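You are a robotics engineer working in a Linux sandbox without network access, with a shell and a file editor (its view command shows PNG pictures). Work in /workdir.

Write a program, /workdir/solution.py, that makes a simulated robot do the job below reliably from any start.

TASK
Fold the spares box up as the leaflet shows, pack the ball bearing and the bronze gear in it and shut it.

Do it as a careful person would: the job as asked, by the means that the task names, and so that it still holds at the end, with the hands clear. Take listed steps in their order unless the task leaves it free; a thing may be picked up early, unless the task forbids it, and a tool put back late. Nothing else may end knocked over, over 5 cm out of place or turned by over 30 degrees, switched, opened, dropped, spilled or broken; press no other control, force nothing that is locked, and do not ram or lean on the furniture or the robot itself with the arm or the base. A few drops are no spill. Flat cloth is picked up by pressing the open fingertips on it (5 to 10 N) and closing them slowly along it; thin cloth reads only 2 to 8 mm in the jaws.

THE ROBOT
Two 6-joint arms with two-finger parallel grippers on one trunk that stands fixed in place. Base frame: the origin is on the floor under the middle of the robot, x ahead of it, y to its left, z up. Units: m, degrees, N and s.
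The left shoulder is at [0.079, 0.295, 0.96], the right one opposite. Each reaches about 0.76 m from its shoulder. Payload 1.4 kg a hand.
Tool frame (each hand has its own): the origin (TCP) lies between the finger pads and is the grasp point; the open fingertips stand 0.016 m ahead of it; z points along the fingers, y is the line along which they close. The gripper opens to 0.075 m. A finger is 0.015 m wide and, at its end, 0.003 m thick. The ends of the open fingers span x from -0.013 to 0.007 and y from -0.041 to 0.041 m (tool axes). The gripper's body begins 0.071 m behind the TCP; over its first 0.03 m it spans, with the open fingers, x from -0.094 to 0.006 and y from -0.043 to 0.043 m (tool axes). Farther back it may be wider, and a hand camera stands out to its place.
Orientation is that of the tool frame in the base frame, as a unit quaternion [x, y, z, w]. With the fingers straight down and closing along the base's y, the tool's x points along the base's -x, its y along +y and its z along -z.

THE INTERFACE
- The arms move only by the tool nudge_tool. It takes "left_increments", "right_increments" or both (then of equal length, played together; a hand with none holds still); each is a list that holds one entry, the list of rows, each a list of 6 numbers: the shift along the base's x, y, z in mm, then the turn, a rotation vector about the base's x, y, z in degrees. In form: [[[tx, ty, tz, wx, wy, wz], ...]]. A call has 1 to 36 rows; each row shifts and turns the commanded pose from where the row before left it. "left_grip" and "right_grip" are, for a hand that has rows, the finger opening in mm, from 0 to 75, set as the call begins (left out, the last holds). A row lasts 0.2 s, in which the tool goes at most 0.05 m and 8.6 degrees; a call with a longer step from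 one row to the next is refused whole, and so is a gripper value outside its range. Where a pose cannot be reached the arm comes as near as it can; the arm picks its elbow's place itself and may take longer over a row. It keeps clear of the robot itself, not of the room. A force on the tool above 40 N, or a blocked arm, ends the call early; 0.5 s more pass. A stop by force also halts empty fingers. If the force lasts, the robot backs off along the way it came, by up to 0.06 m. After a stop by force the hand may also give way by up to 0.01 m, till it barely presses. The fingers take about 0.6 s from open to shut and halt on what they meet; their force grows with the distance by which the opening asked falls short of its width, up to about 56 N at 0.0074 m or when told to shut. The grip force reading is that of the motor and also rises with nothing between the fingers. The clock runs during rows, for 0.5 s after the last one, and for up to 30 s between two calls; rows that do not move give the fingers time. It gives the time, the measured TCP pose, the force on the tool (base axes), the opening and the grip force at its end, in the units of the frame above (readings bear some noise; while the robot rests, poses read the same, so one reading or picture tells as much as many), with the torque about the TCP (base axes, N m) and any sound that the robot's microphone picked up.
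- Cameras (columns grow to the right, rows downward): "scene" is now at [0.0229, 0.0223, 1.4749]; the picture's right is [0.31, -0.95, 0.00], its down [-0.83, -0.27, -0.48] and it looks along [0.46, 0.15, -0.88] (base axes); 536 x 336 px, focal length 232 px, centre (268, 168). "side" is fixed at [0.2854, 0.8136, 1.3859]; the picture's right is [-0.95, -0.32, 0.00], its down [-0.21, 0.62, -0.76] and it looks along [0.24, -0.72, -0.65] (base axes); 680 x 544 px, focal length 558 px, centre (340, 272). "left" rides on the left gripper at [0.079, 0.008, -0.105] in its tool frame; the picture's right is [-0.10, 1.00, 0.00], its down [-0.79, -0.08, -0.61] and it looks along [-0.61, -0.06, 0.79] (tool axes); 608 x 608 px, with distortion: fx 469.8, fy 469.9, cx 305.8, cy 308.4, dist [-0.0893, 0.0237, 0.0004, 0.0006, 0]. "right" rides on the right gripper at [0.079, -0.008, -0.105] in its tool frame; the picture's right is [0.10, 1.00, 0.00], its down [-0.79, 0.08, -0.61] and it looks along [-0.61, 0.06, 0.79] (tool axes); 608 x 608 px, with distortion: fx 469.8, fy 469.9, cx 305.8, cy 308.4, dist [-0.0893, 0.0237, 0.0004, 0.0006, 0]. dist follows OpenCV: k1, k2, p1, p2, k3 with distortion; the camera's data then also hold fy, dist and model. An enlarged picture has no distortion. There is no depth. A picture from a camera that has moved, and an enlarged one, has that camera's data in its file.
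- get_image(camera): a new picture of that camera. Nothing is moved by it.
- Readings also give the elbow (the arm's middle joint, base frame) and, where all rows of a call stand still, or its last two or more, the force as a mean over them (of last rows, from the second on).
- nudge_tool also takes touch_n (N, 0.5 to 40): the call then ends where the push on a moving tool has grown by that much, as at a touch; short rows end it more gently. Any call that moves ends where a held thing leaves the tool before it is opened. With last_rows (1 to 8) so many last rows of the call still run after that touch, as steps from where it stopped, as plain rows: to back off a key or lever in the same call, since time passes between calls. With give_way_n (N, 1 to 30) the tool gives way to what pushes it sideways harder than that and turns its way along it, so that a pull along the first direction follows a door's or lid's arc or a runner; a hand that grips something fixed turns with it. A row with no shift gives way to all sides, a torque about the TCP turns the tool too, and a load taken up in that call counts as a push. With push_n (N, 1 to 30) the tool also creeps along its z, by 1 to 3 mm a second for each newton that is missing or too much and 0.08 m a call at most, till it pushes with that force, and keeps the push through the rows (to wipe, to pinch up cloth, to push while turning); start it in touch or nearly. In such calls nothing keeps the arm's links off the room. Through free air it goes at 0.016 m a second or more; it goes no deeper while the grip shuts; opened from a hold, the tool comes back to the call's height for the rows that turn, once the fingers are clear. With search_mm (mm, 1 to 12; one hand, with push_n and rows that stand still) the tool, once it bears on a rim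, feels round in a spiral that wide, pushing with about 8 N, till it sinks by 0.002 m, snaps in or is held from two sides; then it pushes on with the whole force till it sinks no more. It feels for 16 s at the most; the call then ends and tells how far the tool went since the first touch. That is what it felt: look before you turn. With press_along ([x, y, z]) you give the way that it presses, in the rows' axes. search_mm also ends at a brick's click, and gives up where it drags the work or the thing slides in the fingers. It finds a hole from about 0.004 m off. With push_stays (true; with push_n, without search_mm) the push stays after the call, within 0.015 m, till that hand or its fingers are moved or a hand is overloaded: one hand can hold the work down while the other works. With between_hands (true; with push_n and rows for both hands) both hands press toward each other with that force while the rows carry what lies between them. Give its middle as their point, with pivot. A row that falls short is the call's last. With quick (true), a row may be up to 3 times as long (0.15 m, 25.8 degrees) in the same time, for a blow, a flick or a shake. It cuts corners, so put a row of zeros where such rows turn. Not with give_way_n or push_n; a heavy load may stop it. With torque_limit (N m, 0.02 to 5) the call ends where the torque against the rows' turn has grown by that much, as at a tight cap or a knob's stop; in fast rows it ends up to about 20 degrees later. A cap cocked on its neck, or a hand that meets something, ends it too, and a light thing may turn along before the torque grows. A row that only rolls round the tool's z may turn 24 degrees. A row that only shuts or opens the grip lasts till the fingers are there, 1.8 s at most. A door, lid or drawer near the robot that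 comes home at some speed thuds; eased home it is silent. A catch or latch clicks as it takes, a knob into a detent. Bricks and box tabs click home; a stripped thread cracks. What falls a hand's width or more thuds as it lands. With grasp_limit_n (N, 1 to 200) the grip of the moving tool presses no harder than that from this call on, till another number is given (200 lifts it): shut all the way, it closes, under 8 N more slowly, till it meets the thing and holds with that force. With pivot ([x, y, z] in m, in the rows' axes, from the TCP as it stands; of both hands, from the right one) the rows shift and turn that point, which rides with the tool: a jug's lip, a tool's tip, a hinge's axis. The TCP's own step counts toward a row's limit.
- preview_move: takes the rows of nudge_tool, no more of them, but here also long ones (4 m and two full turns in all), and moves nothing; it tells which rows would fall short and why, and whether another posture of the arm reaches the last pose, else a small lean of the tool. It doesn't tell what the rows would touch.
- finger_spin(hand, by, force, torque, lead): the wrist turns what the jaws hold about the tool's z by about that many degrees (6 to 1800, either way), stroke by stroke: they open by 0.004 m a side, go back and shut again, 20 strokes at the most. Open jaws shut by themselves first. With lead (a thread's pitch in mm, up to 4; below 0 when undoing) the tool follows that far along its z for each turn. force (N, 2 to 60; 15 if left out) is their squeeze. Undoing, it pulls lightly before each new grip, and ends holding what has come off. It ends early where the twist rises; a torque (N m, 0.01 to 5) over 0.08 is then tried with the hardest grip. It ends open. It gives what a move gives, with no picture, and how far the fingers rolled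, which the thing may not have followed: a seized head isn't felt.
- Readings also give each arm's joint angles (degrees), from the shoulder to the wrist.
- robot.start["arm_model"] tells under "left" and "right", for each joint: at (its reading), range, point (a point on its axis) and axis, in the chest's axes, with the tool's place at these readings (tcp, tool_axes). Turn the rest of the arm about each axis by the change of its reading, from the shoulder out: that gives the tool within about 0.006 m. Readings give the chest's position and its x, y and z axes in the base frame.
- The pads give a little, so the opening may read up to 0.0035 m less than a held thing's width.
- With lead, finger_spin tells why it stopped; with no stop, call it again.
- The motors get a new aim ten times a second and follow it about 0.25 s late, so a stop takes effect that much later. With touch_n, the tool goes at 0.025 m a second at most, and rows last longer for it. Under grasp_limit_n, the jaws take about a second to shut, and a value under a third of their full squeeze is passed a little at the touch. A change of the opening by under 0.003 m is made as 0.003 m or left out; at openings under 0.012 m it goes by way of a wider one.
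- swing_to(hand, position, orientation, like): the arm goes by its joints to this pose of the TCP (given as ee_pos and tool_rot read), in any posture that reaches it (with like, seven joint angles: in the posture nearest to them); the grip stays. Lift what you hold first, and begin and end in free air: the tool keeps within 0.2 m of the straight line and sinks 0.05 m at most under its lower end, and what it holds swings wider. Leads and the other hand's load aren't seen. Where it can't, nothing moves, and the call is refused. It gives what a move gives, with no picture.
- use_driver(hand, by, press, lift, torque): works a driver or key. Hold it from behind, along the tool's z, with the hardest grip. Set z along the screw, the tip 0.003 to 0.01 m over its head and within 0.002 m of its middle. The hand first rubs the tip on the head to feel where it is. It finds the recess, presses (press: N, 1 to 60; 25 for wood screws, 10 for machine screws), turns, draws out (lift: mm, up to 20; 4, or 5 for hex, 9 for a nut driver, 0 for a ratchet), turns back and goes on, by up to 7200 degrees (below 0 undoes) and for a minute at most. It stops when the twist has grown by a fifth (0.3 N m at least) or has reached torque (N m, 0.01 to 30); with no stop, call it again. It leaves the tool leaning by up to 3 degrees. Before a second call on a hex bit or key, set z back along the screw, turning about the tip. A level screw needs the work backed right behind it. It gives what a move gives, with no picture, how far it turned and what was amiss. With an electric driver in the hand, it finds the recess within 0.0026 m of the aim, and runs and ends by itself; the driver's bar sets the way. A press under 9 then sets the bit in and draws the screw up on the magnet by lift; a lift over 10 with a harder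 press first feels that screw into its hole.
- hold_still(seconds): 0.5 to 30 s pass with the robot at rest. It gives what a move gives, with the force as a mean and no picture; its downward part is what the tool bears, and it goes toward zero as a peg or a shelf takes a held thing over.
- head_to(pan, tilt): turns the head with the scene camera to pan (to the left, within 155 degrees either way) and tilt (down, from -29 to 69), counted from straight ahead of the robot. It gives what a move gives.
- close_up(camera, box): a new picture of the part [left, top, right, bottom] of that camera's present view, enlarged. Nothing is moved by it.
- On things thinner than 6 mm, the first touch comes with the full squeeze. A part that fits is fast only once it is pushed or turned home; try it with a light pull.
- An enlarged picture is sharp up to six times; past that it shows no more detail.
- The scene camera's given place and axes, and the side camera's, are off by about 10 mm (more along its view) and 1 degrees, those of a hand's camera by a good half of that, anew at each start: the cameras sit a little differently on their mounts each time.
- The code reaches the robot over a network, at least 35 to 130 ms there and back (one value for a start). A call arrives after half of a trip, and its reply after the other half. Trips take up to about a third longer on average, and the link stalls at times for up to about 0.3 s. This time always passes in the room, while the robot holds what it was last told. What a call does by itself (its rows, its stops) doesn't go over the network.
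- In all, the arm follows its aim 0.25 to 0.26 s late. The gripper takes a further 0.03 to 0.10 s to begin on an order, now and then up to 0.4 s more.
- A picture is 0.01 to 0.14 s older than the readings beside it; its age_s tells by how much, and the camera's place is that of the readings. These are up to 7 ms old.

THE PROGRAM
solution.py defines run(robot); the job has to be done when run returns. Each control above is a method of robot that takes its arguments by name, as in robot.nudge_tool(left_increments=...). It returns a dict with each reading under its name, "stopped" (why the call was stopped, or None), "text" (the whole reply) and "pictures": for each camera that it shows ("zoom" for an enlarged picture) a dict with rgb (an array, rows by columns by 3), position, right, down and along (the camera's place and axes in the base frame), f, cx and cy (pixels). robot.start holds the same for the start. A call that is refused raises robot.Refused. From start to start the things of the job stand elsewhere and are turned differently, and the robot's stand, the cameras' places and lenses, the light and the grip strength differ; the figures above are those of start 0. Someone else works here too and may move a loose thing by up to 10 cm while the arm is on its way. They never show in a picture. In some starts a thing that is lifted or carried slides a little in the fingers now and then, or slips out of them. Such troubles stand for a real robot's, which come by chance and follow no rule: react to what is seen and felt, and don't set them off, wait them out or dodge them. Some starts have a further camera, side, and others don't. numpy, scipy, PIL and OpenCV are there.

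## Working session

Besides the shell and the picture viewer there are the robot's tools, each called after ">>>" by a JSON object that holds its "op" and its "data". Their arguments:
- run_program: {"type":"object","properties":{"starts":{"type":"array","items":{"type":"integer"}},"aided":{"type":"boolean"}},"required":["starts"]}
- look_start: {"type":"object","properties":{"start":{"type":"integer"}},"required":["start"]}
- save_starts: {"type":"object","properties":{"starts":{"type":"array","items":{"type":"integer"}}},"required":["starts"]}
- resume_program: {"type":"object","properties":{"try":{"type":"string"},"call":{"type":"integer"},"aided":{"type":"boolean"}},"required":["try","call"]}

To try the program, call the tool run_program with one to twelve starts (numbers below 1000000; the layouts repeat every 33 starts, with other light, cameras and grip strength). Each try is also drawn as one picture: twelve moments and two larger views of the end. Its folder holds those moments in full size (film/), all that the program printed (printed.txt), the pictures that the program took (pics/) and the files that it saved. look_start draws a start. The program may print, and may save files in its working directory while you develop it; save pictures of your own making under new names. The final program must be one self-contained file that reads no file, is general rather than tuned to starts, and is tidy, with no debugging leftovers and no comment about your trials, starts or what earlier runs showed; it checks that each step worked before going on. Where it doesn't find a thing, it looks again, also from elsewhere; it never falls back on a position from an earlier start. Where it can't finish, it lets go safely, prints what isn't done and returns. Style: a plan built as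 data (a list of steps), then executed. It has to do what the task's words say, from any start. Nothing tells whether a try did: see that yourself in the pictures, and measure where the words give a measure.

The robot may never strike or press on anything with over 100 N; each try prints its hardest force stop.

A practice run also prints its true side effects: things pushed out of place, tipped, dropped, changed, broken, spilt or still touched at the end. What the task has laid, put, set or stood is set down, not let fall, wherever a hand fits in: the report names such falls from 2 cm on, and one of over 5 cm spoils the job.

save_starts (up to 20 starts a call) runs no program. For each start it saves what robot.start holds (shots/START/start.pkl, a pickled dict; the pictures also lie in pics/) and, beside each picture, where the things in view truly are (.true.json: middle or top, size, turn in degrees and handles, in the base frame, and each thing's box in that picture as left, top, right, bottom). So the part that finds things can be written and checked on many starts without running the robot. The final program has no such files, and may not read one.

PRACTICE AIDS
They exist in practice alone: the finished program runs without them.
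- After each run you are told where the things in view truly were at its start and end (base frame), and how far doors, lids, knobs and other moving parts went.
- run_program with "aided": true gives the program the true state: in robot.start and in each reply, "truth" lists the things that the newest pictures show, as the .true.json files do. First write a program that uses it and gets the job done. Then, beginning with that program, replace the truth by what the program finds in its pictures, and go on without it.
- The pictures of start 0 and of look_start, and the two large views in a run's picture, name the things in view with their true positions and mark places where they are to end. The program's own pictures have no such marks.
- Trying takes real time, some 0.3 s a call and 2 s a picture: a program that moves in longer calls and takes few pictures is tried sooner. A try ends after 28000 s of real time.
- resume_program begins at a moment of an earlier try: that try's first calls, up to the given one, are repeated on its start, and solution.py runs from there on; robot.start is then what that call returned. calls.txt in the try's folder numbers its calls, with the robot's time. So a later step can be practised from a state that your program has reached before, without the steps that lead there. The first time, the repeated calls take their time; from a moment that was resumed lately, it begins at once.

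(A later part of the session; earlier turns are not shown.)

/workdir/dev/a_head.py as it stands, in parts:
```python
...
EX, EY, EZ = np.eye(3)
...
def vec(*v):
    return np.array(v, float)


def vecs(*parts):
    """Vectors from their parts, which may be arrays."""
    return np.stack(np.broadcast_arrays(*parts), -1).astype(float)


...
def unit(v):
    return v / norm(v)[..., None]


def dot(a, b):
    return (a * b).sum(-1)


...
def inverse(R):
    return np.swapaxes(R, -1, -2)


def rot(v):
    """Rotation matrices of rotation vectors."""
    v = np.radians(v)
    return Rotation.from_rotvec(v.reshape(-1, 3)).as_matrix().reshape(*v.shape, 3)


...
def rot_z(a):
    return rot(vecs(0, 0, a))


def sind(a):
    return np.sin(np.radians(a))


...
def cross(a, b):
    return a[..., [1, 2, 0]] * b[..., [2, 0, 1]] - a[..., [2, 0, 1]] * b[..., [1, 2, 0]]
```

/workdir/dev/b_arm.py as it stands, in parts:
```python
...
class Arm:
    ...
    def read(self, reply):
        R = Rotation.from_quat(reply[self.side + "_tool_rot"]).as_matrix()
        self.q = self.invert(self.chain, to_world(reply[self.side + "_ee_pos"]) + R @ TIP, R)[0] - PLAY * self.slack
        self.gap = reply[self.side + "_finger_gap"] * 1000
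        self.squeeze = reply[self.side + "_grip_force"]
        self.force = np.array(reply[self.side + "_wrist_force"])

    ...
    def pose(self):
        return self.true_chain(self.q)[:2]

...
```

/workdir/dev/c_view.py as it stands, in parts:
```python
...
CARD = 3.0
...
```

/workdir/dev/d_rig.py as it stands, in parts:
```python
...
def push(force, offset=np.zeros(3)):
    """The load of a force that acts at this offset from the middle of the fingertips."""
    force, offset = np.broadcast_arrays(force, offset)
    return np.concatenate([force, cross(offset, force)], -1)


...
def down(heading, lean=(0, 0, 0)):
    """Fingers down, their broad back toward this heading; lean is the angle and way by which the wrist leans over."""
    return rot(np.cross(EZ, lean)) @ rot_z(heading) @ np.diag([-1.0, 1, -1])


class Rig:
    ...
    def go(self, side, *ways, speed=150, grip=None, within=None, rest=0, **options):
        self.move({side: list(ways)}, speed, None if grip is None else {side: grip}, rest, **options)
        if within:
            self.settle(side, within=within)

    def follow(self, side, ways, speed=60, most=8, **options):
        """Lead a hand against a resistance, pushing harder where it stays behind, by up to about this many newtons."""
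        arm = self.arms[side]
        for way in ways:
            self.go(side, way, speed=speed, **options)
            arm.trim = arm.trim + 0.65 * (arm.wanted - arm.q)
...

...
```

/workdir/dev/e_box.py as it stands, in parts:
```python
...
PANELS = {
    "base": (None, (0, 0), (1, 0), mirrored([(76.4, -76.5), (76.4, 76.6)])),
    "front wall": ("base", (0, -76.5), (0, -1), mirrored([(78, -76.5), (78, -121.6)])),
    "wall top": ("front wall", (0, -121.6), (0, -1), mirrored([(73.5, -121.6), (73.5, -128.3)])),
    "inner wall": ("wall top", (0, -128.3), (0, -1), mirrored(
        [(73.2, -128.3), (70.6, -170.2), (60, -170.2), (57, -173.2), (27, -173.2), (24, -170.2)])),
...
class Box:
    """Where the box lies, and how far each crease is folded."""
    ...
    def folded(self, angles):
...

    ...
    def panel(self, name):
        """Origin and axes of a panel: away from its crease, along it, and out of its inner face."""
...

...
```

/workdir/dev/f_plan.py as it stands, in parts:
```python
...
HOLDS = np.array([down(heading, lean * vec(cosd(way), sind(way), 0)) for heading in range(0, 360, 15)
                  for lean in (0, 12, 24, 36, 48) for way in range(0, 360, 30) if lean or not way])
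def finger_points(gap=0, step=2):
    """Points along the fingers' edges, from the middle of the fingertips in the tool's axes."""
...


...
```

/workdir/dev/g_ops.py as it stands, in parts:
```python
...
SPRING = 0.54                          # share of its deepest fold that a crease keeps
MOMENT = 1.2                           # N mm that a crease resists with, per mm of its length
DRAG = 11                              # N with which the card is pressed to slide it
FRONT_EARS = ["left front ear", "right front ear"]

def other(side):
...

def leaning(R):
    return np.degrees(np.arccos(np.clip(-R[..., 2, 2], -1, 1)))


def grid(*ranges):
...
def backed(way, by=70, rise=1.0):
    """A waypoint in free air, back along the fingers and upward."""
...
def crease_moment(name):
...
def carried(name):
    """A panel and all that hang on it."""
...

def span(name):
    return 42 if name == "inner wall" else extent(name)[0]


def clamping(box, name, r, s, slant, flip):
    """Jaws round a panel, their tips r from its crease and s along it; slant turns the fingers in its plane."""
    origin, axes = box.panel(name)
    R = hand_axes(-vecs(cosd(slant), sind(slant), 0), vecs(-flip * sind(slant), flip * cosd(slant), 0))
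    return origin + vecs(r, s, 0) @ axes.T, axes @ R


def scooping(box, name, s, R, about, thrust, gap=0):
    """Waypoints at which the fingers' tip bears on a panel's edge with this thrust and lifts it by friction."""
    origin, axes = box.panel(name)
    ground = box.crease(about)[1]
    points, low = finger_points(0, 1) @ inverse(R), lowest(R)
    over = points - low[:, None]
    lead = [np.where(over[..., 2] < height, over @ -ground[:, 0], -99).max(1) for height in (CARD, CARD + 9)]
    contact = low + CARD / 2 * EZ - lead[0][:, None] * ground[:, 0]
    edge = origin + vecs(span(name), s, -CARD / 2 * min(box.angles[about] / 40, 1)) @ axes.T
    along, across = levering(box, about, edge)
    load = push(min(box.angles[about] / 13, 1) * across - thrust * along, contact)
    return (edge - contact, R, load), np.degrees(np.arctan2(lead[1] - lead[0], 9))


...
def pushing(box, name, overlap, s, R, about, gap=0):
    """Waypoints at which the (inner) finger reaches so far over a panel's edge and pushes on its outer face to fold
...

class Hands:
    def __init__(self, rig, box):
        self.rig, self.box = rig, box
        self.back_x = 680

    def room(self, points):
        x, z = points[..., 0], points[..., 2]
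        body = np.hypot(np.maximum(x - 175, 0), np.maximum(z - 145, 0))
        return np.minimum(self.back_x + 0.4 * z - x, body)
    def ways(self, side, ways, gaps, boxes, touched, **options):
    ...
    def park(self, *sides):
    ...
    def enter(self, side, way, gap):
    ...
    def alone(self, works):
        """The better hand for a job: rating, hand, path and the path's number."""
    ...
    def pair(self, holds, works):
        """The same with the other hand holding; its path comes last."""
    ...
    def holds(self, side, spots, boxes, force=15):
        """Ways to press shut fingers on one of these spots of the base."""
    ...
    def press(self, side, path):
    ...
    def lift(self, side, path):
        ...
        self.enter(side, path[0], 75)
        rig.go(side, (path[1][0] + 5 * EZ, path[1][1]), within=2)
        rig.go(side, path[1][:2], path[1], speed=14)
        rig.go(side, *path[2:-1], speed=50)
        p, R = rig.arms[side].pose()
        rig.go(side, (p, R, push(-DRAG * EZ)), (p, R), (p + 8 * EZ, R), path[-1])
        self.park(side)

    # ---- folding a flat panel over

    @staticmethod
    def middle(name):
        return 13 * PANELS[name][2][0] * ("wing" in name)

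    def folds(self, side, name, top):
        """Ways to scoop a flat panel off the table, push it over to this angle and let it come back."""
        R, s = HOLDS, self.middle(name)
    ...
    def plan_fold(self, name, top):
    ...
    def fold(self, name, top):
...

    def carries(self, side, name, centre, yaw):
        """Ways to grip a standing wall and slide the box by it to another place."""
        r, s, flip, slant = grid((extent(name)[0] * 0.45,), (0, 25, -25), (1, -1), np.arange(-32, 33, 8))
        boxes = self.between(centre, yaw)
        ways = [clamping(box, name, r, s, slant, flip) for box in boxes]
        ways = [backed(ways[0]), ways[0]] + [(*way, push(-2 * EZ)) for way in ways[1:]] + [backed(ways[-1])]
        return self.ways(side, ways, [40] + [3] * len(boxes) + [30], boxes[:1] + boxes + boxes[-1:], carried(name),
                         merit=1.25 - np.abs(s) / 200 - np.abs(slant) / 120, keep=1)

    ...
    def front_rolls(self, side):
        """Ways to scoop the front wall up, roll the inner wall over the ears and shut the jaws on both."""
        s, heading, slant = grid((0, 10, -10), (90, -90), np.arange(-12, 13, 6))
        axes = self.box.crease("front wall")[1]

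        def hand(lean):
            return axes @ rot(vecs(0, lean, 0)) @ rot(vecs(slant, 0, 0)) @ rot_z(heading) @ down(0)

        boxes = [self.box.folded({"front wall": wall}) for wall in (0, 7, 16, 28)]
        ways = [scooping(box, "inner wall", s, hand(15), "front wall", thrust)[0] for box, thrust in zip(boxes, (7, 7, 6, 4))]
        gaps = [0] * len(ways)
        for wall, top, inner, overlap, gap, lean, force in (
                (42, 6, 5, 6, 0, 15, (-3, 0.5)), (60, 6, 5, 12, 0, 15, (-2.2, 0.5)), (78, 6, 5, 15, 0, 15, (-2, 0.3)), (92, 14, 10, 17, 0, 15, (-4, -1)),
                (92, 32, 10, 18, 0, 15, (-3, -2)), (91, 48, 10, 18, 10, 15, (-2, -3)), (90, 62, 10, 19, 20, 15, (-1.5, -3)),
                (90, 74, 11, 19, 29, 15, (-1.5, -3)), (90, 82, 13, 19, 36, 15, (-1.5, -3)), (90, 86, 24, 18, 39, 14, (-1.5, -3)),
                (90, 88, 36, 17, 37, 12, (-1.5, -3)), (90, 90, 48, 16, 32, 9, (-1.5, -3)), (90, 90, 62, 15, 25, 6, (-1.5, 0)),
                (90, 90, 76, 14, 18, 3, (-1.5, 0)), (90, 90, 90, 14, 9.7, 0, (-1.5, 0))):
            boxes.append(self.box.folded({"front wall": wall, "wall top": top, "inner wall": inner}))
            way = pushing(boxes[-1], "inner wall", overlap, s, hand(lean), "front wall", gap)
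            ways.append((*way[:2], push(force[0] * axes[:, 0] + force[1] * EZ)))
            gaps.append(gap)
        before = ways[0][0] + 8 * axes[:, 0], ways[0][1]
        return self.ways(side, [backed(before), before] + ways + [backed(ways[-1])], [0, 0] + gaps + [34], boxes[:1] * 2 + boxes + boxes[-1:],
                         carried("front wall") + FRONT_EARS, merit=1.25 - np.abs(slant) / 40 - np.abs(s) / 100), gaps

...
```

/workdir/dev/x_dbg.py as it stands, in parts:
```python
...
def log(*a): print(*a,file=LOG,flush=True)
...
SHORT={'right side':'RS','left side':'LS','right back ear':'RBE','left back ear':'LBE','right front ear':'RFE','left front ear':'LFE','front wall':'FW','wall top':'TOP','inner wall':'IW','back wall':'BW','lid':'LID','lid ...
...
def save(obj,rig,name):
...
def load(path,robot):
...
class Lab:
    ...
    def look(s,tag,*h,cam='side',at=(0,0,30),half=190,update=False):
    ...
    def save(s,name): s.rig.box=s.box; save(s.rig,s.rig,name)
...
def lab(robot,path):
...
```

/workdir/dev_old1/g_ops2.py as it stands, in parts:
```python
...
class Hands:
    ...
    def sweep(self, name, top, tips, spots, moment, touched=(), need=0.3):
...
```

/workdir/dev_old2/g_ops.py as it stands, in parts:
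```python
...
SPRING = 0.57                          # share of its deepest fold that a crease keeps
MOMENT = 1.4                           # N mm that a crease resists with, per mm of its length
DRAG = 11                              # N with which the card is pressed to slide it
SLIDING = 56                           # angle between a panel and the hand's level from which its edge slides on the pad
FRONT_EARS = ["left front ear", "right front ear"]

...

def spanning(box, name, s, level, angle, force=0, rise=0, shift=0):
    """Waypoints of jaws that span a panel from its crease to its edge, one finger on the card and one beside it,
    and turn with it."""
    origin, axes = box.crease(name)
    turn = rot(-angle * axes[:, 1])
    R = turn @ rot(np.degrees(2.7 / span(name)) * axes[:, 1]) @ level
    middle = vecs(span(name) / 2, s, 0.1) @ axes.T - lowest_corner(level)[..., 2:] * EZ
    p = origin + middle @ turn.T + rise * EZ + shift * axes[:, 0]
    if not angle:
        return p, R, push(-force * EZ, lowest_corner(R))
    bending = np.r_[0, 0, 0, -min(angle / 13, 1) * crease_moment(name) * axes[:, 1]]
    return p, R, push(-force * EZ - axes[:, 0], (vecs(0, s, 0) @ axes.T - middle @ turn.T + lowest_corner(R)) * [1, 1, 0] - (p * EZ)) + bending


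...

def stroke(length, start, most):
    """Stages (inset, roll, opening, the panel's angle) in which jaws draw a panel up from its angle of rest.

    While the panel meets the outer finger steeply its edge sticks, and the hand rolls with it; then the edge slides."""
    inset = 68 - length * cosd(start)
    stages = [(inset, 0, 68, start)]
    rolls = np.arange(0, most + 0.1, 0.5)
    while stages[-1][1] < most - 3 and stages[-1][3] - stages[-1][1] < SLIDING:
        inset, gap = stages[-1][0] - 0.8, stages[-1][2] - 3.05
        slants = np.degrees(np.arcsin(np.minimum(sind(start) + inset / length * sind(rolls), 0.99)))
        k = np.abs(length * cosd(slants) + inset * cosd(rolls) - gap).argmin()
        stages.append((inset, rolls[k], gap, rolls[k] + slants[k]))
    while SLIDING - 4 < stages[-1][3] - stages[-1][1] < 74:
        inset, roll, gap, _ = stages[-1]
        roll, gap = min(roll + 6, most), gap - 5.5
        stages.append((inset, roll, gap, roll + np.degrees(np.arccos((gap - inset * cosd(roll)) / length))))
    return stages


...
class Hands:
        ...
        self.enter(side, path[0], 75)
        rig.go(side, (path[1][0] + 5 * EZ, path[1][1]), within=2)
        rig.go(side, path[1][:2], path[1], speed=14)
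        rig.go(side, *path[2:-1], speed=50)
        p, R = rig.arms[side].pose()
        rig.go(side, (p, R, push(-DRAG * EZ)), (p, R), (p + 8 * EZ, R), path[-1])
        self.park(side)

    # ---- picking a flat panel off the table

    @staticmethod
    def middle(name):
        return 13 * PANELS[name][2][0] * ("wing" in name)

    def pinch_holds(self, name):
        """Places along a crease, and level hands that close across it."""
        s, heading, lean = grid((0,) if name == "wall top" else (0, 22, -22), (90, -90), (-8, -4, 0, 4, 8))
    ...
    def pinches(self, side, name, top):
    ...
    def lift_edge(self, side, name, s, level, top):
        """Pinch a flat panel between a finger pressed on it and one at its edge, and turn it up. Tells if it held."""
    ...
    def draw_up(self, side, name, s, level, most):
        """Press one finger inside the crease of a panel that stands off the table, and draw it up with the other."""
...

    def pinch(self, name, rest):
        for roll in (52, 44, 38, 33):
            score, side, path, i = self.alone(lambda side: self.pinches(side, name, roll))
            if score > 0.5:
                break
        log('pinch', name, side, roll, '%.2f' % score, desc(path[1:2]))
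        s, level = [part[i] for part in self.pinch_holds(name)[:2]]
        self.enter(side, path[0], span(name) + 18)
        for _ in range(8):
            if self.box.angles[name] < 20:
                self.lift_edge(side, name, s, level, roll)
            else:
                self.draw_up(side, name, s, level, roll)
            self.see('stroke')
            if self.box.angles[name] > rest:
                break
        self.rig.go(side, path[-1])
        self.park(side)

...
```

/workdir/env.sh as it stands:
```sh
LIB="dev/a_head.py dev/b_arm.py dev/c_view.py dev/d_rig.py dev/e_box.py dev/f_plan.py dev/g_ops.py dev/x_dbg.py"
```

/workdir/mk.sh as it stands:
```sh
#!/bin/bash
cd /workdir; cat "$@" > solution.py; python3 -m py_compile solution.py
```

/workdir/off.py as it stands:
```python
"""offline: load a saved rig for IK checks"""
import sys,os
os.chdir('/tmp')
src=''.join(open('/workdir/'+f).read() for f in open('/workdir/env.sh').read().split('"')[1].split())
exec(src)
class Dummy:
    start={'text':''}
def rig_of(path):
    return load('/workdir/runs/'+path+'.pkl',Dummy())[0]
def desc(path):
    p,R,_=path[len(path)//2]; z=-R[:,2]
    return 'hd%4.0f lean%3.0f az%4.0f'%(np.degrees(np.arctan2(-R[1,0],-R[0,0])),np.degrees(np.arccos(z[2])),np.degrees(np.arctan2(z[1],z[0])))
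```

```bash
cd /workdir; cat dev/e4.py; cat dev/h6.py | head -30; grep -h "saved\|box \[" runs/017_start6/log.txt | tail -8; ls runs/*/*.pkl | tr '\n' ' '
```

```text
def run(robot):
    robot=Spy(robot); rig=Rig(robot); rig.side=View(robot.start['pictures']['side'])
    c,yaw=truth_flat(robot.start['truth']); Rb=rot_z(yaw); P,W=outline_points(); P=c+P@Rb.T; W=W@Rb.T
    rig.c,rig.yaw=c,yaw
    home={'left':vec(300,380,170),'right':vec(280,-340,170)}
    rig.move({h:[(home[h],down(0))] for h in HANDS}); rig.settle(*HANDS,within=3)
    for h in HANDS:
        a=rig.arms[h]; views=[]; s=-1 if h=='left' else 1
        for dx,dy,z,hd,lean in [(0,0,110,20,(-10,-10,0)),(-20,40,70,60,(-10,-15,0)),(10,-70,80,-10,(-15,0,0)),(-60,0,60,90,(0,-15,0)),(30,0,60,90,(-20,-20,0)),(-40,-30,60,-30,(0,0,0)),(-40,0,50,30,(0,-10,0))]:
            n0=robot.n
            rig.go(h,(vec(c[0]+dx,c[1]+dy*s,z),down(hd*s,vec(lean[0],lean[1]*s,0)))); e0=a.pose()[0]-a.goal[0]
            rig.settle(h); e1=a.pose()[0]-a.goal[0]
            v=rig.hand_view(h); p0=v.p+v.R@(a.mount()[1].T@-a.mount()[0]); views.append(v); ok=rig.sight(h,v,P,W)
            log(h,robot.n-n0-1,e0,e1,ok,'surprise',v.p+v.R@(a.mount()[1].T@-a.mount()[0])-p0)
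            if len(views)==3: log('tips',rig.sight_fingertips(h,views))
            a.calibrate(); a.goal=None
        log(np.array2string(a.error,precision=2)); log(a.sag*10)
        rig.go(h,(home[h],down(0)),within=3)
    save(rig,rig,'cal')
def grasping(box,name,s,level,x,gap,theta,W,share=1.0,H=0,rise=0,f=None):
    """hand rigid with the panel: inner finger x from the crease"""
    origin,axes=box.crease(name); length=extent(name)[0]-3*(name=='inner wall')
    low=-np.degrees(2.7/gap)
    turn=rot(-theta*axes[:,1]); R=turn@rot(-low*axes[:,1])@level
    corner=R[...,0]*np.where(R[...,2,:1]>0,FIN_EDGE[0],FIN_FRONT)
    lowest=turned(level,vecs(np.where(level[...,2,0]>0,FIN_EDGE[0],FIN_FRONT),0,0))[...,2:]
    centre=vecs((x+length)/2,s,0.1)@axes.T-lowest*EZ
    p=origin+centre@turn.T+rise*EZ
    across=R[...,1]*np.sign(R[...,1]@axes[:,0])[...,None]*gap/2
    if f is None: load=push(-W*EZ,corner+across*(1-2*share))
    else: load=push(-W*EZ-H*axes[:,0],origin+vecs(0,s,0)@axes.T+corner-(corner@EZ)[...,None]*EZ-p)+np.r_[0,0,0,-f*crease_moment(name)*axes[:,1]]
    return p,R,load
def probe(self,name,variants,LEAN,top=15):
    rig=self.rig; length=extent(name)[0]-3*(name=='inner wall')
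    origin,axes=self.box.crease(name)
    s,heading,lean=grid((0,) if name=="inner wall" else (0,22,-22),(90,-90),LEAN); s=s+self.middle(name)
    level=axes@rot(vecs(lean,0,0))@rot_z(heading)@down(0)
    def works(h):
        ways=[grasping(self.box,name,s,level,4,length,t,12,f=1) for t in(0,top/2,top)]
        boxes=[self.box.folded({name:t}) for t in(0,0,top/2,top,top/2)]
        return self.ways(h,[backed(ways[0])]+ways+[backed(ways[0],80)],(60,length,length,length,60),boxes,carried(name),merit=1.2-np.abs(lean)/60-np.abs(s-self.middle(name))/200,keep=1)
    c=self.alone(works)
    if c[0]<-5: log('no way',name,c[0]); return
    score,side,path,i=c
    log('probe',name,side,'score %.2f lean %d s %d'%(score,lean[i],s[i]))
    arm,s,level=rig.arms[side],s[i],level[i]
    def note(look=True):
        p,R=arm.pose(); y=R[:,1]*np.sign(R[:,1]@axes[:,0])
        t='r%.1f g%.1f S%.0f F%.0f'%(np.degrees(np.arcsin(y[2])),arm.gap,arm.squeeze,norm(arm.force))
 66 113.2 h02 squeeze L p[-91.7  -2.5   0.3] e[-5.4 -2.5 -0.9] F[-6.1 -0.7 27.6] g67.3 box [408, 124, 1] -19.0
 68 115.2 h03 roll 7 L p[-88.7  -2.4   8. ] e[-4.4 -2.4  1.1] F[-4.9  0.6 27.9] g66.5 box [408, 124, 1] -19.0 LS 16
 70 117.3 h04 roll 14 L p[-86.6  -2.4  11.7] e[-3.4 -2.4  1.1] F[-4.7  0.9 28.3] g65.0 box [408, 124, 1] -19.0 LS 27
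 72 119.9 h05 open L p[-90.9  -2.2  14.4] e[-2.1 -2.2  2.3] F[ 1.2 -0.3  5.9] g74.9 box [408, 124, 1] -19.0 LS 8
 76 126.8 h06 squeeze L p[-93.1  -2.   -0.3] e[-6.7 -2.  -1.5] F[-5.   1.  27.6] g67.3 box [405, 125, 1] -19.0 LS 8
 78 129.6 h07 roll 11 L p[-87.6  -2.   10.2] e[-3.6 -2.   1.1] F[-4.1  1.1 27.8] g65.0 box [405, 125, 1] -19.0 LS 30
 80 133.4 h08 roll 22 L p[-94.1  -2.7  12.6] e[-13.   -2.7  -2. ] F[-3.7  0.2 23.5] g41.4 box [408, 124, 1] -19.0 LS 37
 82 136.1 h09 open L p[-108.    -2.2   22. ] e[-20.8  -2.2   4.9] F[-0.8  0.5  7.4] g74.5 box [409, 123, 1] -19.0 LS 20
runs/004_start2/log.pkl runs/005_start3/log.pkl runs/006_start13/log.pkl runs/006_start3/log.pkl runs/008_start3/d.pkl runs/011_start18/d.pkl runs/011_start9/d.pkl runs/012_start6/cal.pkl runs/017_start6/drag.pkl runs/027_start6/a.pkl runs/031_start6/prev.pkl runs/036_start6/body.pkl runs/050_start6/ls.pkl runs/050_start6/rs.pkl runs/051_start6/ls.pkl runs/051_start6/rs.pkl runs/052_start6/rs.pkl runs/053_start6/rs.pkl runs/053_start6/st.pkl runs/054_start6/ls.pkl runs/054_start6/rs.pkl runs/055_start6/ears.pkl runs/055_start6/sides.pkl runs/056_start6/ears.pkl runs/057_start6/iw.pkl runs/057_start6/rolled.pkl runs/059_start6/rolled.pkl 
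```

```bash
cd /workdir; python3 - <<'E'
s=open('dev/g_ops.py').read()
s=s.replace("np.degrees(np.arccos(np.clip(-R[..., 2, 2], -1, 1)))","np.degrees(np.arccos(np.clip(-R[..., 2, 2], -1, 1)))")
open('dev/g_ops.py','w').write(s)
E
sed -i 's/np.degrees(np.arccos(z\[2\]))/leaning(R)/' off.py
cat > /tmp/t.py <<'E'
exec(open('/workdir/off.py').read())
for pk in('012_start6/cal','017_start6/drag'):
    L=Lab(Dummy(),pk); print(L.robot.n,L.box.centre,L.box.yaw)
    for n in('left side','right side'):
        H=Hands(L.rig,L.box.folded({'left side':90} if n=='right side' else {})); r=H.plan_fold(n,165); print(n,'%.2f'%r[0],r[1],desc(r[2]),desc(r[4]))
E
python3 /tmp/t.py
```

```text
56 [448.5  43.9   0. ] -16.43964946513084
left side 0.71 right hd 116 lean 48 az-120 hd -45 lean 12 az 120
right side 0.10 right hd -18 lean 36 az-120 hd  45 lean  0 az-180
62 [409.4 123.2   0. ] -19.12020963022632
left side 0.65 right hd 101 lean 48 az-120 hd  75 lean  0 az-180
right side 0.42 right hd -18 lean 36 az-120 hd  30 lean  0 az-180
```

```bash
cd /workdir; cat > dev/h9.py <<'E'
DEBUG=1
def run(robot):
    L,H,see=lab(robot,'017_start6/drag')
    H.park(); see('start')
    try:
        for n in('left side','right side'): H.fold(n,165); see('folded')
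        L.save('sides'); L.look('p')
    except Exception as e:
        import traceback; log('FAILED',traceback.format_exc()[-600:]); L.look('f')
E
. ./env.sh; ./mk.sh $LIB dev/h9.py
```

```text
(no output)
```

>>> {"op": "resume_program", "data": {"try": "017_start6", "call": 62, "aided": true}}

```text
start 6: the program ran to its end; ended at 211 s after 99 calls; force stops 0; side effects: none; picture: runs/060_start6/film.png
truly, at the start (base frame, m): spares box middle [0.448, 0.044, 0.741], turned -16.0 degrees; ball bearing middle [0.58, -0.178, 0.749], turned -97.0 degrees; spares box inside top [0.449, 0.046, 0.743], turned -16.0 degrees; bronze gear middle [0.361, -0.182, 0.748], turned 30.0 degrees; spares box left side middle [0.353, 0.072, 0.741], turned to 0.0 degrees (shut 90.0, open 0.0); spares box left back ear middle [0.382, 0.167, 0.741], turned to 0.0 degrees (shut 90.0, open 0.0); spares box inner wall middle [0.406, -0.101, 0.741], turned to 0.0 degrees (shut 90.0, open 0.0); spares box left front ear middle [0.325, -0.026, 0.741], turned to -0.0 degrees (shut 90.0, open 0.0); spares box wall top middle [0.413, -0.076, 0.741], turned to -0.0 degrees (shut 90.0, open 0.0); spares box front wall middle [0.42, -0.051, 0.741], turned to -0.0 degrees (shut 90.0, open 0.0); spares box back wall middle [0.477, 0.139, 0.741], turned to -0.0 degrees (shut 90.0, open 0.0); spares box left lid wing middle [0.419, 0.257, 0.741], turned to 0.0 degrees (shut 90.0, open 0.0); spares box right front ear middle [0.515, -0.082, 0.741], turned to -0.0 degrees (shut 90.0, open 0.0); spares box lid middle [0.503, 0.229, 0.741], turned to 0.0 degrees (shut 90.0, open 0.0); spares box right side middle [0.544, 0.016, 0.741], turned to 0.0 degrees (shut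 90.0, open 0.0); spares box right back ear middle [0.571, 0.111, 0.741], turned to 0.0 degrees (shut 90.0, open 0.0)
truly, at the end (base frame, m): spares box middle [0.408, 0.122, 0.741], turned -20.0 degrees; ball bearing middle [0.58, -0.178, 0.749], turned -97.0 degrees; spares box inside top [0.409, 0.124, 0.743], turned -20.0 degrees; bronze gear middle [0.361, -0.182, 0.748], turned 30.0 degrees; spares box left back ear middle [0.349, 0.249, 0.742], turned to 0.2 degrees (shut 90.0, open 0.0); spares box left lid wing middle [0.392, 0.337, 0.742], turned to 0.0 degrees (shut 90.0, open 0.0); spares box left side middle [0.315, 0.156, 0.742], turned to 0.9 degrees (shut 90.0, open 0.0); spares box lid middle [0.475, 0.304, 0.742], turned to -0.1 degrees (shut 90.0, open 0.0); spares box back wall middle [0.442, 0.215, 0.742], turned to 0.1 degrees (shut 90.0, open 0.0); spares box lid flap middle [0.505, 0.387, 0.742], turned to -0.0 degrees (shut 90.0, open 0.0); priming bung middle [0.33, 0.605, 0.756], turned -90.0 degrees; spares box left front ear middle [0.28, 0.061, 0.742], turned to -0.0 degrees (shut 90.0, open 0.0); spares box right lid wing middle [0.559, 0.276, 0.742], turned to 0.0 degrees (shut 90.0, open 0.0); pump vane middle [0.465, 0.568, 0.758], turned 0.0 degrees; spares box right back ear middle [0.535, 0.181, 0.742], turned to 0.2 degrees (shut 90.0, open 0.0); spares box front wall middle [0.374, 0.029, 0.742], turned to 0.2 degrees (shut 90.0, open 0.0)
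truly, parts that move: spares box left side turns from 90 (shut) to 0 (open) degrees: 0 at the start, 0 to 1 on the way, 0.9 at the end; spares box left back ear turns from 90 (shut) to 0 (open) degrees: 0 at the start, 0 to 0.2 on the way, 0.2 at the end; spares box inner wall turns from 90 (shut) to 0 (open) degrees: 0 at the start, 0 to 0 on the way, -0 at the end; spares box left front ear turns from 90 (shut) to 0 (open) degrees: -0 at the start, -0 to -0 on the way, -0 at the end; spares box wall top turns from 90 (shut) to 0 (open) degrees: -0 at the start, -0 to -0 on the way, -0 at the end; spares box front wall turns from 90 (shut) to 0 (open) degrees: -0 at the start, -0 to 0.2 on the way, 0.2 at the end; spares box back wall turns from 90 (shut) to 0 (open) degrees: -0 at the start, -0 to 0.2 on the way, 0.1 at the end; spares box left lid wing turns from 90 (shut) to 0 (open) degrees: 0 at the start, 0 to 0 on the way, 0 at the end
```

```bash
cd /workdir; ./L 60
```

```text
/workdir/runs/060_start6
67 107 start box [409, 123, 1] -19.0
fold left side right 0.65 hd 101 lean 48 az-120 hd  75 lean  0 az-180
 76 127.6 h00 down R p[-133.7    1.9    1.6] e[ 0.4 -2.9 -3.5] F[-0.7 -2.1  7.8] g0.0 box [409, 123, 1] -19.0
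 79 130.1 h01 pressed R p[-122.1    2.6    2.1] e[ 4.  -2.2 -3. ] F[-10.1   1.5   3. ] g0.0 box [410, 123, 1] -19.0
 82 131.8 h02 lift R p[-54.4  -2.9  34.6] e[71.2 -7.7 22.1] F[ 0.5 -0.5 -0.4] g0.0 box [410, 123, 1] -19.0 LS 1
 85 133.5 h03 lift R p[-56.5  -0.4  39.2] e[66.1 -5.2 16.7] F[ 0.  -0.1 -1.7] g0.0 box [410, 123, 1] -19.0 LS 1
 88 135.4 h04 lift R p[-67.2  -2.1  42. ] e[48.4 -6.9  8. ] F[-0.7 -1.1 -1.6] g0.0 box [410, 123, 1] -19.0 LS 1
 91 137.1 h05 push R p[-75.   18.3  50.7] e[27.9  6.  16.6] F[-1.5 -1.7  0.5] g0.0 box [410, 123, 1] -19.0 LS 1
 94 138.8 h06 push R p[-78.4  12.2  35.9] e[ 9.9 -0.8  0.6] F[-1.  -1.8  0.7] g0.0 box [410, 123, 1] -19.0 LS 1
 97 140.5 h07 push R p[-65.2   1.7  29.4] e[ 8.9 -5.8 -5.6] F[ 0.9  1.6 -0.8] g0.0 box [410, 123, 1] -19.0 LS 1
100 142.2 h08 push R p[-60.5  -3.3  19.3] e[  1.4  -8.6 -12.6] F[-1.  -1.5  0.6] g0.0 box [410, 123, 1] -19.0 LS 1
103 143.8 h09 push R p[-61.2  -7.3   7. ] e[ -9.9 -12.3 -16.8] F[-1.  -1.   0.9] g0.0 box [410, 123, 1] -19.0 LS 1
106 145.3 h10 push R p[-57.1  -2.1   5.2] e[-11.7  -7.3 -11.3] F[-1.6 -1.7  1.5] g0.0 box [410, 123, 1] -19.0 LS 1
114 161 folded box [410, 123, 1] -19.0 LS 1
fold right side right 0.42 hd -18 lean 36 az-120 hd  45 lean  0 az-180
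122 178.6 h11 down R p[135.4   0.2   1.5] e[-0.6 -2.  -0.9] F[-2.4 -2.7  7.4] g0.0 box [410, 123, 1] -19.0 LS 1
125 181.5 h12 pressed R p[122.5  -2.    0.7] e[-5.5 -4.2 -1.7] F[ 8.4 -4.2  6.1] g0.0 box [410, 123, 1] -19.0 LS 1
128 183.2 h13 lift R p[121.6  -0.7   7.6] e[-5.7 -2.9 -2.2] F[11.  -2.7 -2.2] g0.0 box [410, 123, 1] -19.0 RS 7 LS 1
131 184.9 h14 lift R p[120.7  -0.9  11.5] e[-3.8 -3.2 -8.3] F[11.8 -1.1 -2.3] g0.0 box [410, 123, 1] -19.0 RS 12 LS 1
134 186.8 h15 lift R p[65.2  4.8 15.6] e[-52.2   2.6 -15.7] F[ 2.2  1.6 -1.1] g0.0 box [408, 122, 1] -20.0 LS 1
137 188.4 h16 push R p[73.3 15.  37.5] e[-31.8   8.4   4.5] F[ 1.5  1.9 -0.9] g0.0 box [408, 122, 1] -20.0 LS 1
140 190.1 h17 push R p[76.3  4.9 27.6] e[-14.5  -2.4  -7.5] F[ 3.1  2.7 -1.3] g0.0 box [408, 122, 1] -20.0 LS 1
143 191.8 h18 push R p[61.8 -4.3 19.8] e[-13.3  -8.6 -15.5] F[ 4.2  2.1 -0.9] g0.0 box [408, 122, 1] -20.0 LS 1
146 193.6 h19 push R p[49.9 -8.  13.5] e[-12.4 -11.1 -18.8] F[ 2.9  2.5 -0.6] g0.0 box [408, 122, 1] -20.0 LS 1
149 195.3 h20 push R p[46.2 -8.7  6.3] e[ -5.  -11.5 -17.4] F[ 2.7  1.5 -0.6] g0.0 box [408, 122, 1] -20.0 LS 1
152 196.8 h21 push R p[46.4 -7.   4.5] e[  1.4  -9.8 -11. ] F[ 0.  -1.3  2.1] g0.0 box [408, 122, 1] -20.0 LS 1
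160 211 folded box [408, 122, 1] -20.0 LS 1
== saved sides at call 160
161 210.8 h22 p box [408, 122, 1] -20.0 LS 1
```

```bash
cd /workdir; ./M 4 0.55 0 1 12 14
```

```text
(no output)
```

View /tmp/m.png

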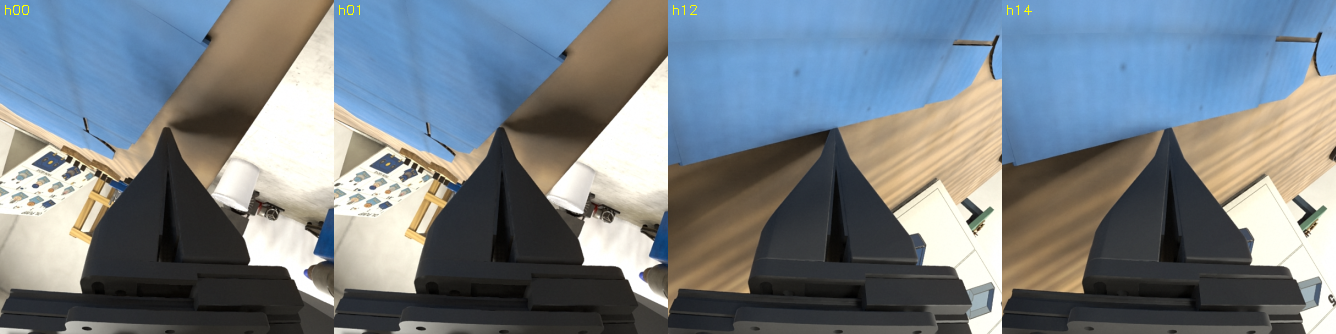

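```bash
cd /workdir; cat > dev/h10.py <<'E'
DEBUG=1
def bite(H,kind,alpha,beta,names,C0=15,dry=False):
    rig=H.rig; best=(-9,)
    gap=60 if kind=='pad' else 0
    for name in names:
        axes=H.box.crease(name)[1]
        hd,b=grid({'back':(90,-90),'pad':(90,-90),'edge':(0,)}[kind],(beta,-beta))
        R=axes@rot(vecs(0,alpha,0))@rot(vecs(b,0,0))@rot_z(hd)@down(0)
        def way(angle,C,R=R):
            box=H.box.folded({name:angle}); p,_,load=scooping(box,name,H.middle(name),R,name,C)[0]
            return p-R[...,1]*np.sign(R[...,1]@axes[:,0])[...,None]*(gap/2+(5*(gap>0)*-0.5)),R,load
        def works(side):
            w=[way(0,0),way(0,C0),way(13,C0)]
            return H.ways(side,[backed(w[0])]+w+[backed(w[-1])],gap,[H.box]*5,carried(name))
        parent,crease,out,_=PANELS[name]; along=vec(-out[1],out[0])
        spots=[crease+H.middle(name)*along-far*vec(*out) for far in(125,)]
        c=H.pair(lambda side:H.holds(side,spots,[H.box],22),works)
        if c[0]>best[0]: best=(*c,name,way,R,axes)
    if best[0]<0.05: log(kind,alpha,beta,'no way %.2f'%best[0]); return
    score,side,path,i,hold,name,way,R,axes=best
    log(kind,alpha,beta,name,side,'%.2f'%score,desc(path))
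    if dry: return
    def w(angle,C,extra=0):
        box=H.box.folded({name:angle}); p,_,load=scooping(box,name,H.middle(name),R,name,C)[0]
        off=R[i][:,1]*np.sign(R[i][:,1]@axes[:,0])*(gap/2-2.5*(gap>0))
        return p[i]-off,R[i],push(load[i][:3]+extra*EZ,off)
    arm=rig.arms[side]; o=H.box.crease(name)[0]
    def note(t): p=(arm.pose()[0]-w(0,0)[0])@axes; F=-arm.force@axes; return '%s x%.1f z%.1f C%.1f T%.1f'%(t,p[0],p[2],-F[0],F[2])
    H.press(other(side),hold); H.enter(side,path[0],gap); t=[]
    try:
        p=w(0,0)[0]+7*axes[:,0]
        rig.go(side,(p+5*EZ,R[i]),within=2); rig.go(side,(p,R[i]),(p,R[i],push(-5*EZ)),speed=14); t.append(note('dn'))
        rig.go(side,w(0,0,-5),w(0,C0,-5),speed=14); t.append(note('pr'))
        for ang,C in((6,C0),(13,C0),(13,13),(13,11),(13,9),(13,7.5),(13,6)):
            rig.go(side,w(ang,C),speed=20); t.append(note('%g'%C))
            if (arm.pose()[0]-w(0,0)[0])@axes[:,0]<-14: break
    except Failed as e: t.append(str(e))
    log('   ',' | '.join(t))
    p,Rn=arm.pose(); rig.go(side,(p+5*EZ,R[i]),path[-1]); H.park(side); H.lift(other(side),hold); H.see('')
VARS=[('back',12,0),('back',12,24),('back',0,0),('back',24,0),('edge',0,0),('edge',0,24),('edge',12,0),('edge',12,24),('pad',4,0),('pad',4,20),('pad',15,0)]
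def run(robot):
    L,H,see=lab(robot,'017_start6/drag')
    H.park(); see('start'); H.back_x=720
    try:
        for v in VARS: bite(H,*v,['left side','right side','lid flap','left lid wing'])
    except Exception as e:
        import traceback; log('FAILED',traceback.format_exc()[-600:]); L.look('f')
E
. ./env.sh; ./mk.sh $LIB dev/h10.py; cat > /tmp/t.py <<'E'
exec(open('/workdir/off.py').read()); exec(open('/workdir/dev/h10.py').read())
log=print
L=Lab(Dummy(),'017_start6/drag'); H=Hands(L.rig,L.box); H.back_x=720
for v in VARS: bite(H,*v,['left side','right side','lid flap','left lid wing'],dry=True)
E
python3 /tmp/t.py
```

```text
back 12 0 no way -9.00
back 12 24 no way -9.00
back 0 0 no way -9.00
back 24 0 no way -9.00
edge 0 0 no way -9.00
edge 0 24 no way -0.34
edge 12 0 no way -0.59
edge 12 24 no way -0.55
pad 4 0 no way -9.00
pad 4 20 no way -9.00
pad 15 0 no way -9.00
```

```bash
cd /workdir; sed -i 's/C0=15/C0=12/; s/(13,13),(13,11),(13,9),(13,7.5),(13,6)/(13,10.5),(13,9),(13,7.5),(13,6)/; s/\[H.box\],22)/[H.box],18)/' dev/h10.py; python3 /tmp/t.py
```

```text
back 12 0 no way -9.00
back 12 24 no way -0.47
back 0 0 no way -0.43
back 24 0 no way -9.00
edge 0 0 no way -9.00
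edge 0 24 no way -0.18
edge 12 0 no way -0.56
edge 12 24 no way -0.53
pad 4 0 no way -0.20
pad 4 20 no way -0.13
pad 15 0 no way -9.00
```

```bash
cd /workdir
python3 - <<'E'
s=open('dev/g_ops.py').read(); old=open('dev_old2/g_ops.py').read()
def cut(a,b,new=''):
    global s
    i=s.index(a); j=s.index(b,i); s=s[:i]+new+s[j:]
def part(a,b): i=old.index(a); return old[i:old.index(b,i)]
s=s.replace('def span(name)',part('def spanning','def span(')+'def span(name)')
s=s.replace('def clamping',part('def stroke','def clamping')+'def clamping')
s=s.replace('FRONT_EARS = [','SLIDING = 56                           # angle between a panel and the hand\'s level from which its edge slides on the pad\nFRONT_EARS = [')
s=s.replace("MOMENT = 1.2 ","MOMENT = 1.4 ")
cut('def scooping','class Hands','''def pushing(box, name, about, overlap, s, R, thrust=0, gap=0):
    """Waypoints at which the (inner) finger reaches so far past a panel's edge and pushes it from outside to fold the
    crease named by about, with a thrust toward that crease; and by what angle the finger overhangs the edge."""
    origin, axes = box.panel(name)
    hinge, ground = box.crease(about)
    edge = origin + vecs(span(name), s, -CARD / 2) @ axes.T
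    rise = np.degrees(np.arctan2(-axes[2, 0], -axes[2, 2])) + 180
    upright = axes @ rot(-max(90 - rise, 0) * EY if rise < 300 else (rise - 450) * EY)
    points = finger_points(0, 1)
    if gap:
        points[:, 1] = np.minimum(points[:, 1], 0) - gap / 2
    mirror = vecs(1, np.sign(R[..., 1] @ cross(axes[:, 1], EZ) + 1e-9), 1)
    points = points * mirror[:, None] @ inverse(R) @ upright
    tip = points[:, finger_points(0, 1)[:, 2] == 0, 0].min(1)

    def leads(overlap):
        return points[..., 2] - 3 * np.maximum(points[..., 0] - tip[:, None] - overlap, 0)

    lead = leads(overlap).max(1)
    weight = np.exp(leads(overlap) - lead[:, None])
    contact = (points * weight[..., None]).sum(1) / weight.sum(1)[:, None]
    p = edge - vecs(overlap + tip, contact[:, 1], lead) @ upright.T
    contact = contact @ upright.T
    lever = p + contact - hinge
    lever -= ground[:, 1] * (lever @ ground[:, 1])[:, None]
    force = 0.85 * crease_moment(about) * cross(lever, ground[:, 1]) / dot(lever, lever)[:, None] - thrust * unit(lever)
    return (p, R, push(force, contact)), np.degrees(np.arctan2(leads(overlap + 6).max(1) - leads(overlap - 3).max(1), 9))


''')
cut('    # ---- folding a flat panel over','    def carries',part('    # ---- picking a flat panel','    def pinch(self')+'''    def pinch(self, name, enough):
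        for roll in (52, 44, 38, 33, 28, 24):
            score, side, path, i = self.alone(lambda side: self.pinches(side, name, roll))
            if score > 0.5:
                break
        log('pinch', name, side, roll, '%.2f' % score, desc(path[1:2]))
        s, level = [part[i] for part in self.pinch_holds(name)[:2]]
        self.enter(side, path[0], span(name) + 18)
        for _ in range(8):
            if self.box.angles[name] < 20:
                self.lift_edge(side, name, s, level, roll)
            else:
                self.draw_up(side, name, s, level, roll)
            self.see('stroke')
            if enough():
                break
        self.rig.go(side, path[-1])
        self.park(side)

    # ---- folding a panel over

    def folds(self, side, name, top):
        """Ways to push a panel whose edge is off the table over to this angle, and to let it come back."""
        R, s, start = HOLDS, self.middle(name), self.box.angles[name]
        bite = min(span(name) * sind(start) - 1, 12)
        angles = [start, *np.linspace(start + 16, top, 2 + int((top - start) / 26)), 0.75 * top, SPRING * top - 15]
        boxes = [self.box.folded({name: angle}) for angle in angles]
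        first, overhang = pushing(boxes[0], name, name, bite, s, R)
        ways = [(first[0] + 6 * self.box.crease(name)[1][:, 0], R)]
        for box, angle in zip(boxes[1:], angles[1:]):
            thrust = crease_moment(name) / span(name) / np.tan(np.radians(np.clip(angle + 12 - overhang, 24, 90)))
            ways.append(pushing(box, name, name, np.interp(angle, (55, 95), (bite, 12)), s, R, thrust[:, None])[0])
        ways = [backed(ways[0])] + ways[:-2] + [way[:2] for way in ways[-2:]] + [backed(ways[-1], 60, 3)]
        return self.ways(side, ways, 0, boxes[:1] + boxes + [self.box.folded({name: SPRING * top})], carried(name),
                         merit=np.minimum(np.minimum(start + 8 - overhang, 3 * (bite - 3)) / 12, 1.3 - leaning(R) / 80))

    def plan_fold(self, name, top):
        parent, crease, out, _ = PANELS[name]
        depth = 130 if "side" in name else 122
        along = vec(-out[1], out[0])
        spots = [crease + (self.middle(name) + s) * along - far * vec(*out) for s in (0, 25, -25) for far in (depth, depth - 14)]
        boxes = [self.box, self.box.folded({name: 90})]
        return self.pair(lambda side: self.holds(side, spots, boxes, 17), lambda side: self.folds(side, name, top))

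    def fold(self, name, top):
        if self.plan_fold(name, top)[0] < 0.6:
            self.pinch(name, lambda: self.plan_fold(name, top)[0] > 0.6 or self.box.angles[name] > 50)
        score, side, path, _, hold = self.plan_fold(name, top)
        log('fold', name, side, '%.2f' % score, desc(path[1:2]), desc(hold))
        rig = self.rig
        self.press(other(side), hold)
        self.enter(side, path[0], 0)
        rig.go(side, path[1], within=1.5)
        for way in path[2:-3]:
            rig.follow(side, [way], speed=30, most=4)
            self.spy('push', side, cam=side)
        rig.arms[side].trim = np.zeros(6)
        rig.go(side, *path[-3:])
        self.park(side)
        self.lift(other(side), hold)

''')
s=s.replace('''        ways = [scooping(box, "inner wall", s, hand(15), "front wall", thrust)[0] for box, thrust in zip(boxes, (7, 7, 6, 4))]''',
'''        ways = [pushing(box, "inner wall", "front wall", 0, s, hand(15), thrust)[0] for box, thrust in zip(boxes, (7, 7, 6, 4))]
        ways[0] = (*ways[0][:2], push(-7 * axes[:, 0]))''')
s=s.replace('''way = pushing(boxes[-1], "inner wall", overlap, s, hand(lean), "front wall", gap)''','''way = pushing(boxes[-1], "inner wall", "front wall", overlap, s, hand(lean), gap=gap)[0]''')
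s=s.replace('''grid((0,) if name == "inner wall" else (0, 22, -22),''','''grid((0, 22, -22),''').replace(''' + FRONT_EARS * (name == "inner wall")''','')
open('dev/g_ops.py','w').write(s)
E
cat > an30.py <<'E'
exec(open('/workdir/off.py').read())
import time
rig=rig_of('056_start6/ears')
name=sys.argv[1]
def roll_of(H,name):
    for roll in (52,44,38,33,28,24):
        c=H.alone(lambda side:H.pinches(side,name,roll))
        if c[0]>0.5: return '%s%d'%(c[1][0],roll)
    return '---'
for yaw in (-30,-15,0,15,30):
  for y in (-60,60,180):
    o=[]
    for x in (380,420,460,500):
        c=vec(x,y); A={'left side':90} if name=='right side' else {}
        H=Hands(rig,Box(c,yaw,A)); H.back_x=720; t=roll_of(H,name)
        for a in (12,30):
            H.box=Box(c,yaw,A|{name:a}); r=H.plan_fold(name,165)
            t+=' %4.1f%s'%(r[0],r[1][0]) if r[1] else '   -- '
        o.append(t)
    print('%3d %3d'%(yaw,y),' | '.join(o),flush=True)
E
time (python3 an30.py 'left side' > /tmp/a.txt & python3 an30.py 'right side' > /tmp/b.txt; wait; cat /tmp/a.txt; echo; cat /tmp/b.txt)
```

```text
-30 -60 r52  0.8l  1.1l | r44  1.1l  1.1l | r38  1.1l  1.1l | r28  1.0l  1.1l
-30  60 r52  1.0l  1.1l | r38  1.1l  1.1l | l28  0.9l  0.9l | ---  0.2r  0.2r
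-30 180 l44  0.2r  0.4r | l38  0.6r  0.7r | l33  0.4r  0.4r | l28 -0.1r -0.1r
-15 -60 r44  0.7r  0.9l | r38  1.1l  1.1l | r33  1.1l  1.1l | r24  0.9l  0.9l
-15  60 l38  0.6l  0.9l | l33  0.9l  1.1l | l28  0.9r  0.9r | l24  0.4r  0.5r
-15 180 l44  0.2r  0.6r | l38  0.7r  0.7r | l33  0.9r  0.9r | l28  0.7r  0.7r
  0 -60 r38  0.7r  1.0l | r33  1.0l  1.0l | r28  1.0l  1.0l | ---  0.8l  0.8l
  0  60 l44  0.5l  0.9l | l38  1.0r  1.0r | l28  0.9r  0.9r | l24  0.8r  0.9r
  0 180 l44  0.4r  0.7r | l44  0.9r  0.9r | l38  0.9r  0.9r | l33  0.9r  0.9r
 15 -60 l44  0.9r  1.0r | l33  1.0r  1.0r | r24  0.9l  0.9l | ---  0.7l  0.7l
 15  60 l44  0.8r  0.9l | l44  0.9l  1.0r | l33  1.0r  1.0r | l28  0.9r  1.0r
 15 180 l52  0.7r  0.7r | l44  1.0r  1.0r | l38  1.0r  1.0r | l33  0.9r  0.9r
 30 -60 l52  1.1r  1.1r | l44  1.1r  1.1r | l24  0.9l  0.9l | ---  0.6l  0.6l
 30  60 l52  0.9r  1.0r | l52  1.0r  1.1r | l44  1.1r  1.1r | l33  1.0r  1.1r
 30 180 l52  0.9r  1.0r | l52  1.0r  1.0r | l44  1.0r  1.0r | l38  1.0r  1.0r

-30 -60 r52  1.0r  1.0r | r52  1.0r  1.0r | ---  1.0r  1.0r | ---  0.8r  0.9r
-30  60 ---  1.0r  1.0r | ---  1.0r  1.0r | ---  0.9r  0.9r | ---  0.7r  0.9r
-30 180 l52  0.9r  0.9r | l52  0.9r  0.9r | ---  0.2r  0.7r | ---   --    -- 
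-15 -60 r52  1.0r  1.0r | ---  1.0r  1.0r | ---  0.7r  0.9r | ---  0.1r  0.7r
-15  60 l52  1.0r  1.0r | ---  0.7r  0.9r | ---  0.1r  0.7r | --- -2.2l -0.6r
-15 180 l52  0.2r  0.8r | l52  0.1r  0.2r | ---   --    --  | ---   --    -- 
  0 -60 ---  0.9r  0.9r | ---  0.5r  0.9r | --- -2.1r  0.9r | --- -2.0r  0.3r
  0  60 l52  0.9l  0.9r | ---  0.7l  0.8l | ---  0.0l  0.9l | --- -1.6l -0.0l
  0 180 l52  0.7l  0.6l | l52  0.2l  0.3l | --- -0.8l -0.3l | ---   --    -- 
 15 -60 ---  0.9l  0.9l | ---  0.7l  0.9l | ---  0.4l  0.9l | --- -1.7r  0.3l
 15  60 l52  1.0l  1.0l | l52  1.0l  1.0l | ---  0.7l  0.9l | ---  0.1l  0.8l
 15 180 l52  0.9l  0.9l | l52  0.5l  0.5l | l52 -0.3l -0.3l | ---   --    -- 
 30 -60 l52  1.0l  1.0l | ---  0.9l  0.9l | ---  0.9l  0.9l | ---  0.9l  0.9l
 30  60 l52  1.0l  1.0l | l52  1.0l  1.0l | ---  1.0l  1.0l | ---  0.9l  0.9l
 30 180 l52  0.9l  0.9l | l52  0.5l  0.5l | l52 -0.2l -0.2l | ---   --    -- 
real	4m15.094s
user	7m42.084s
sys	0m8.948s
```

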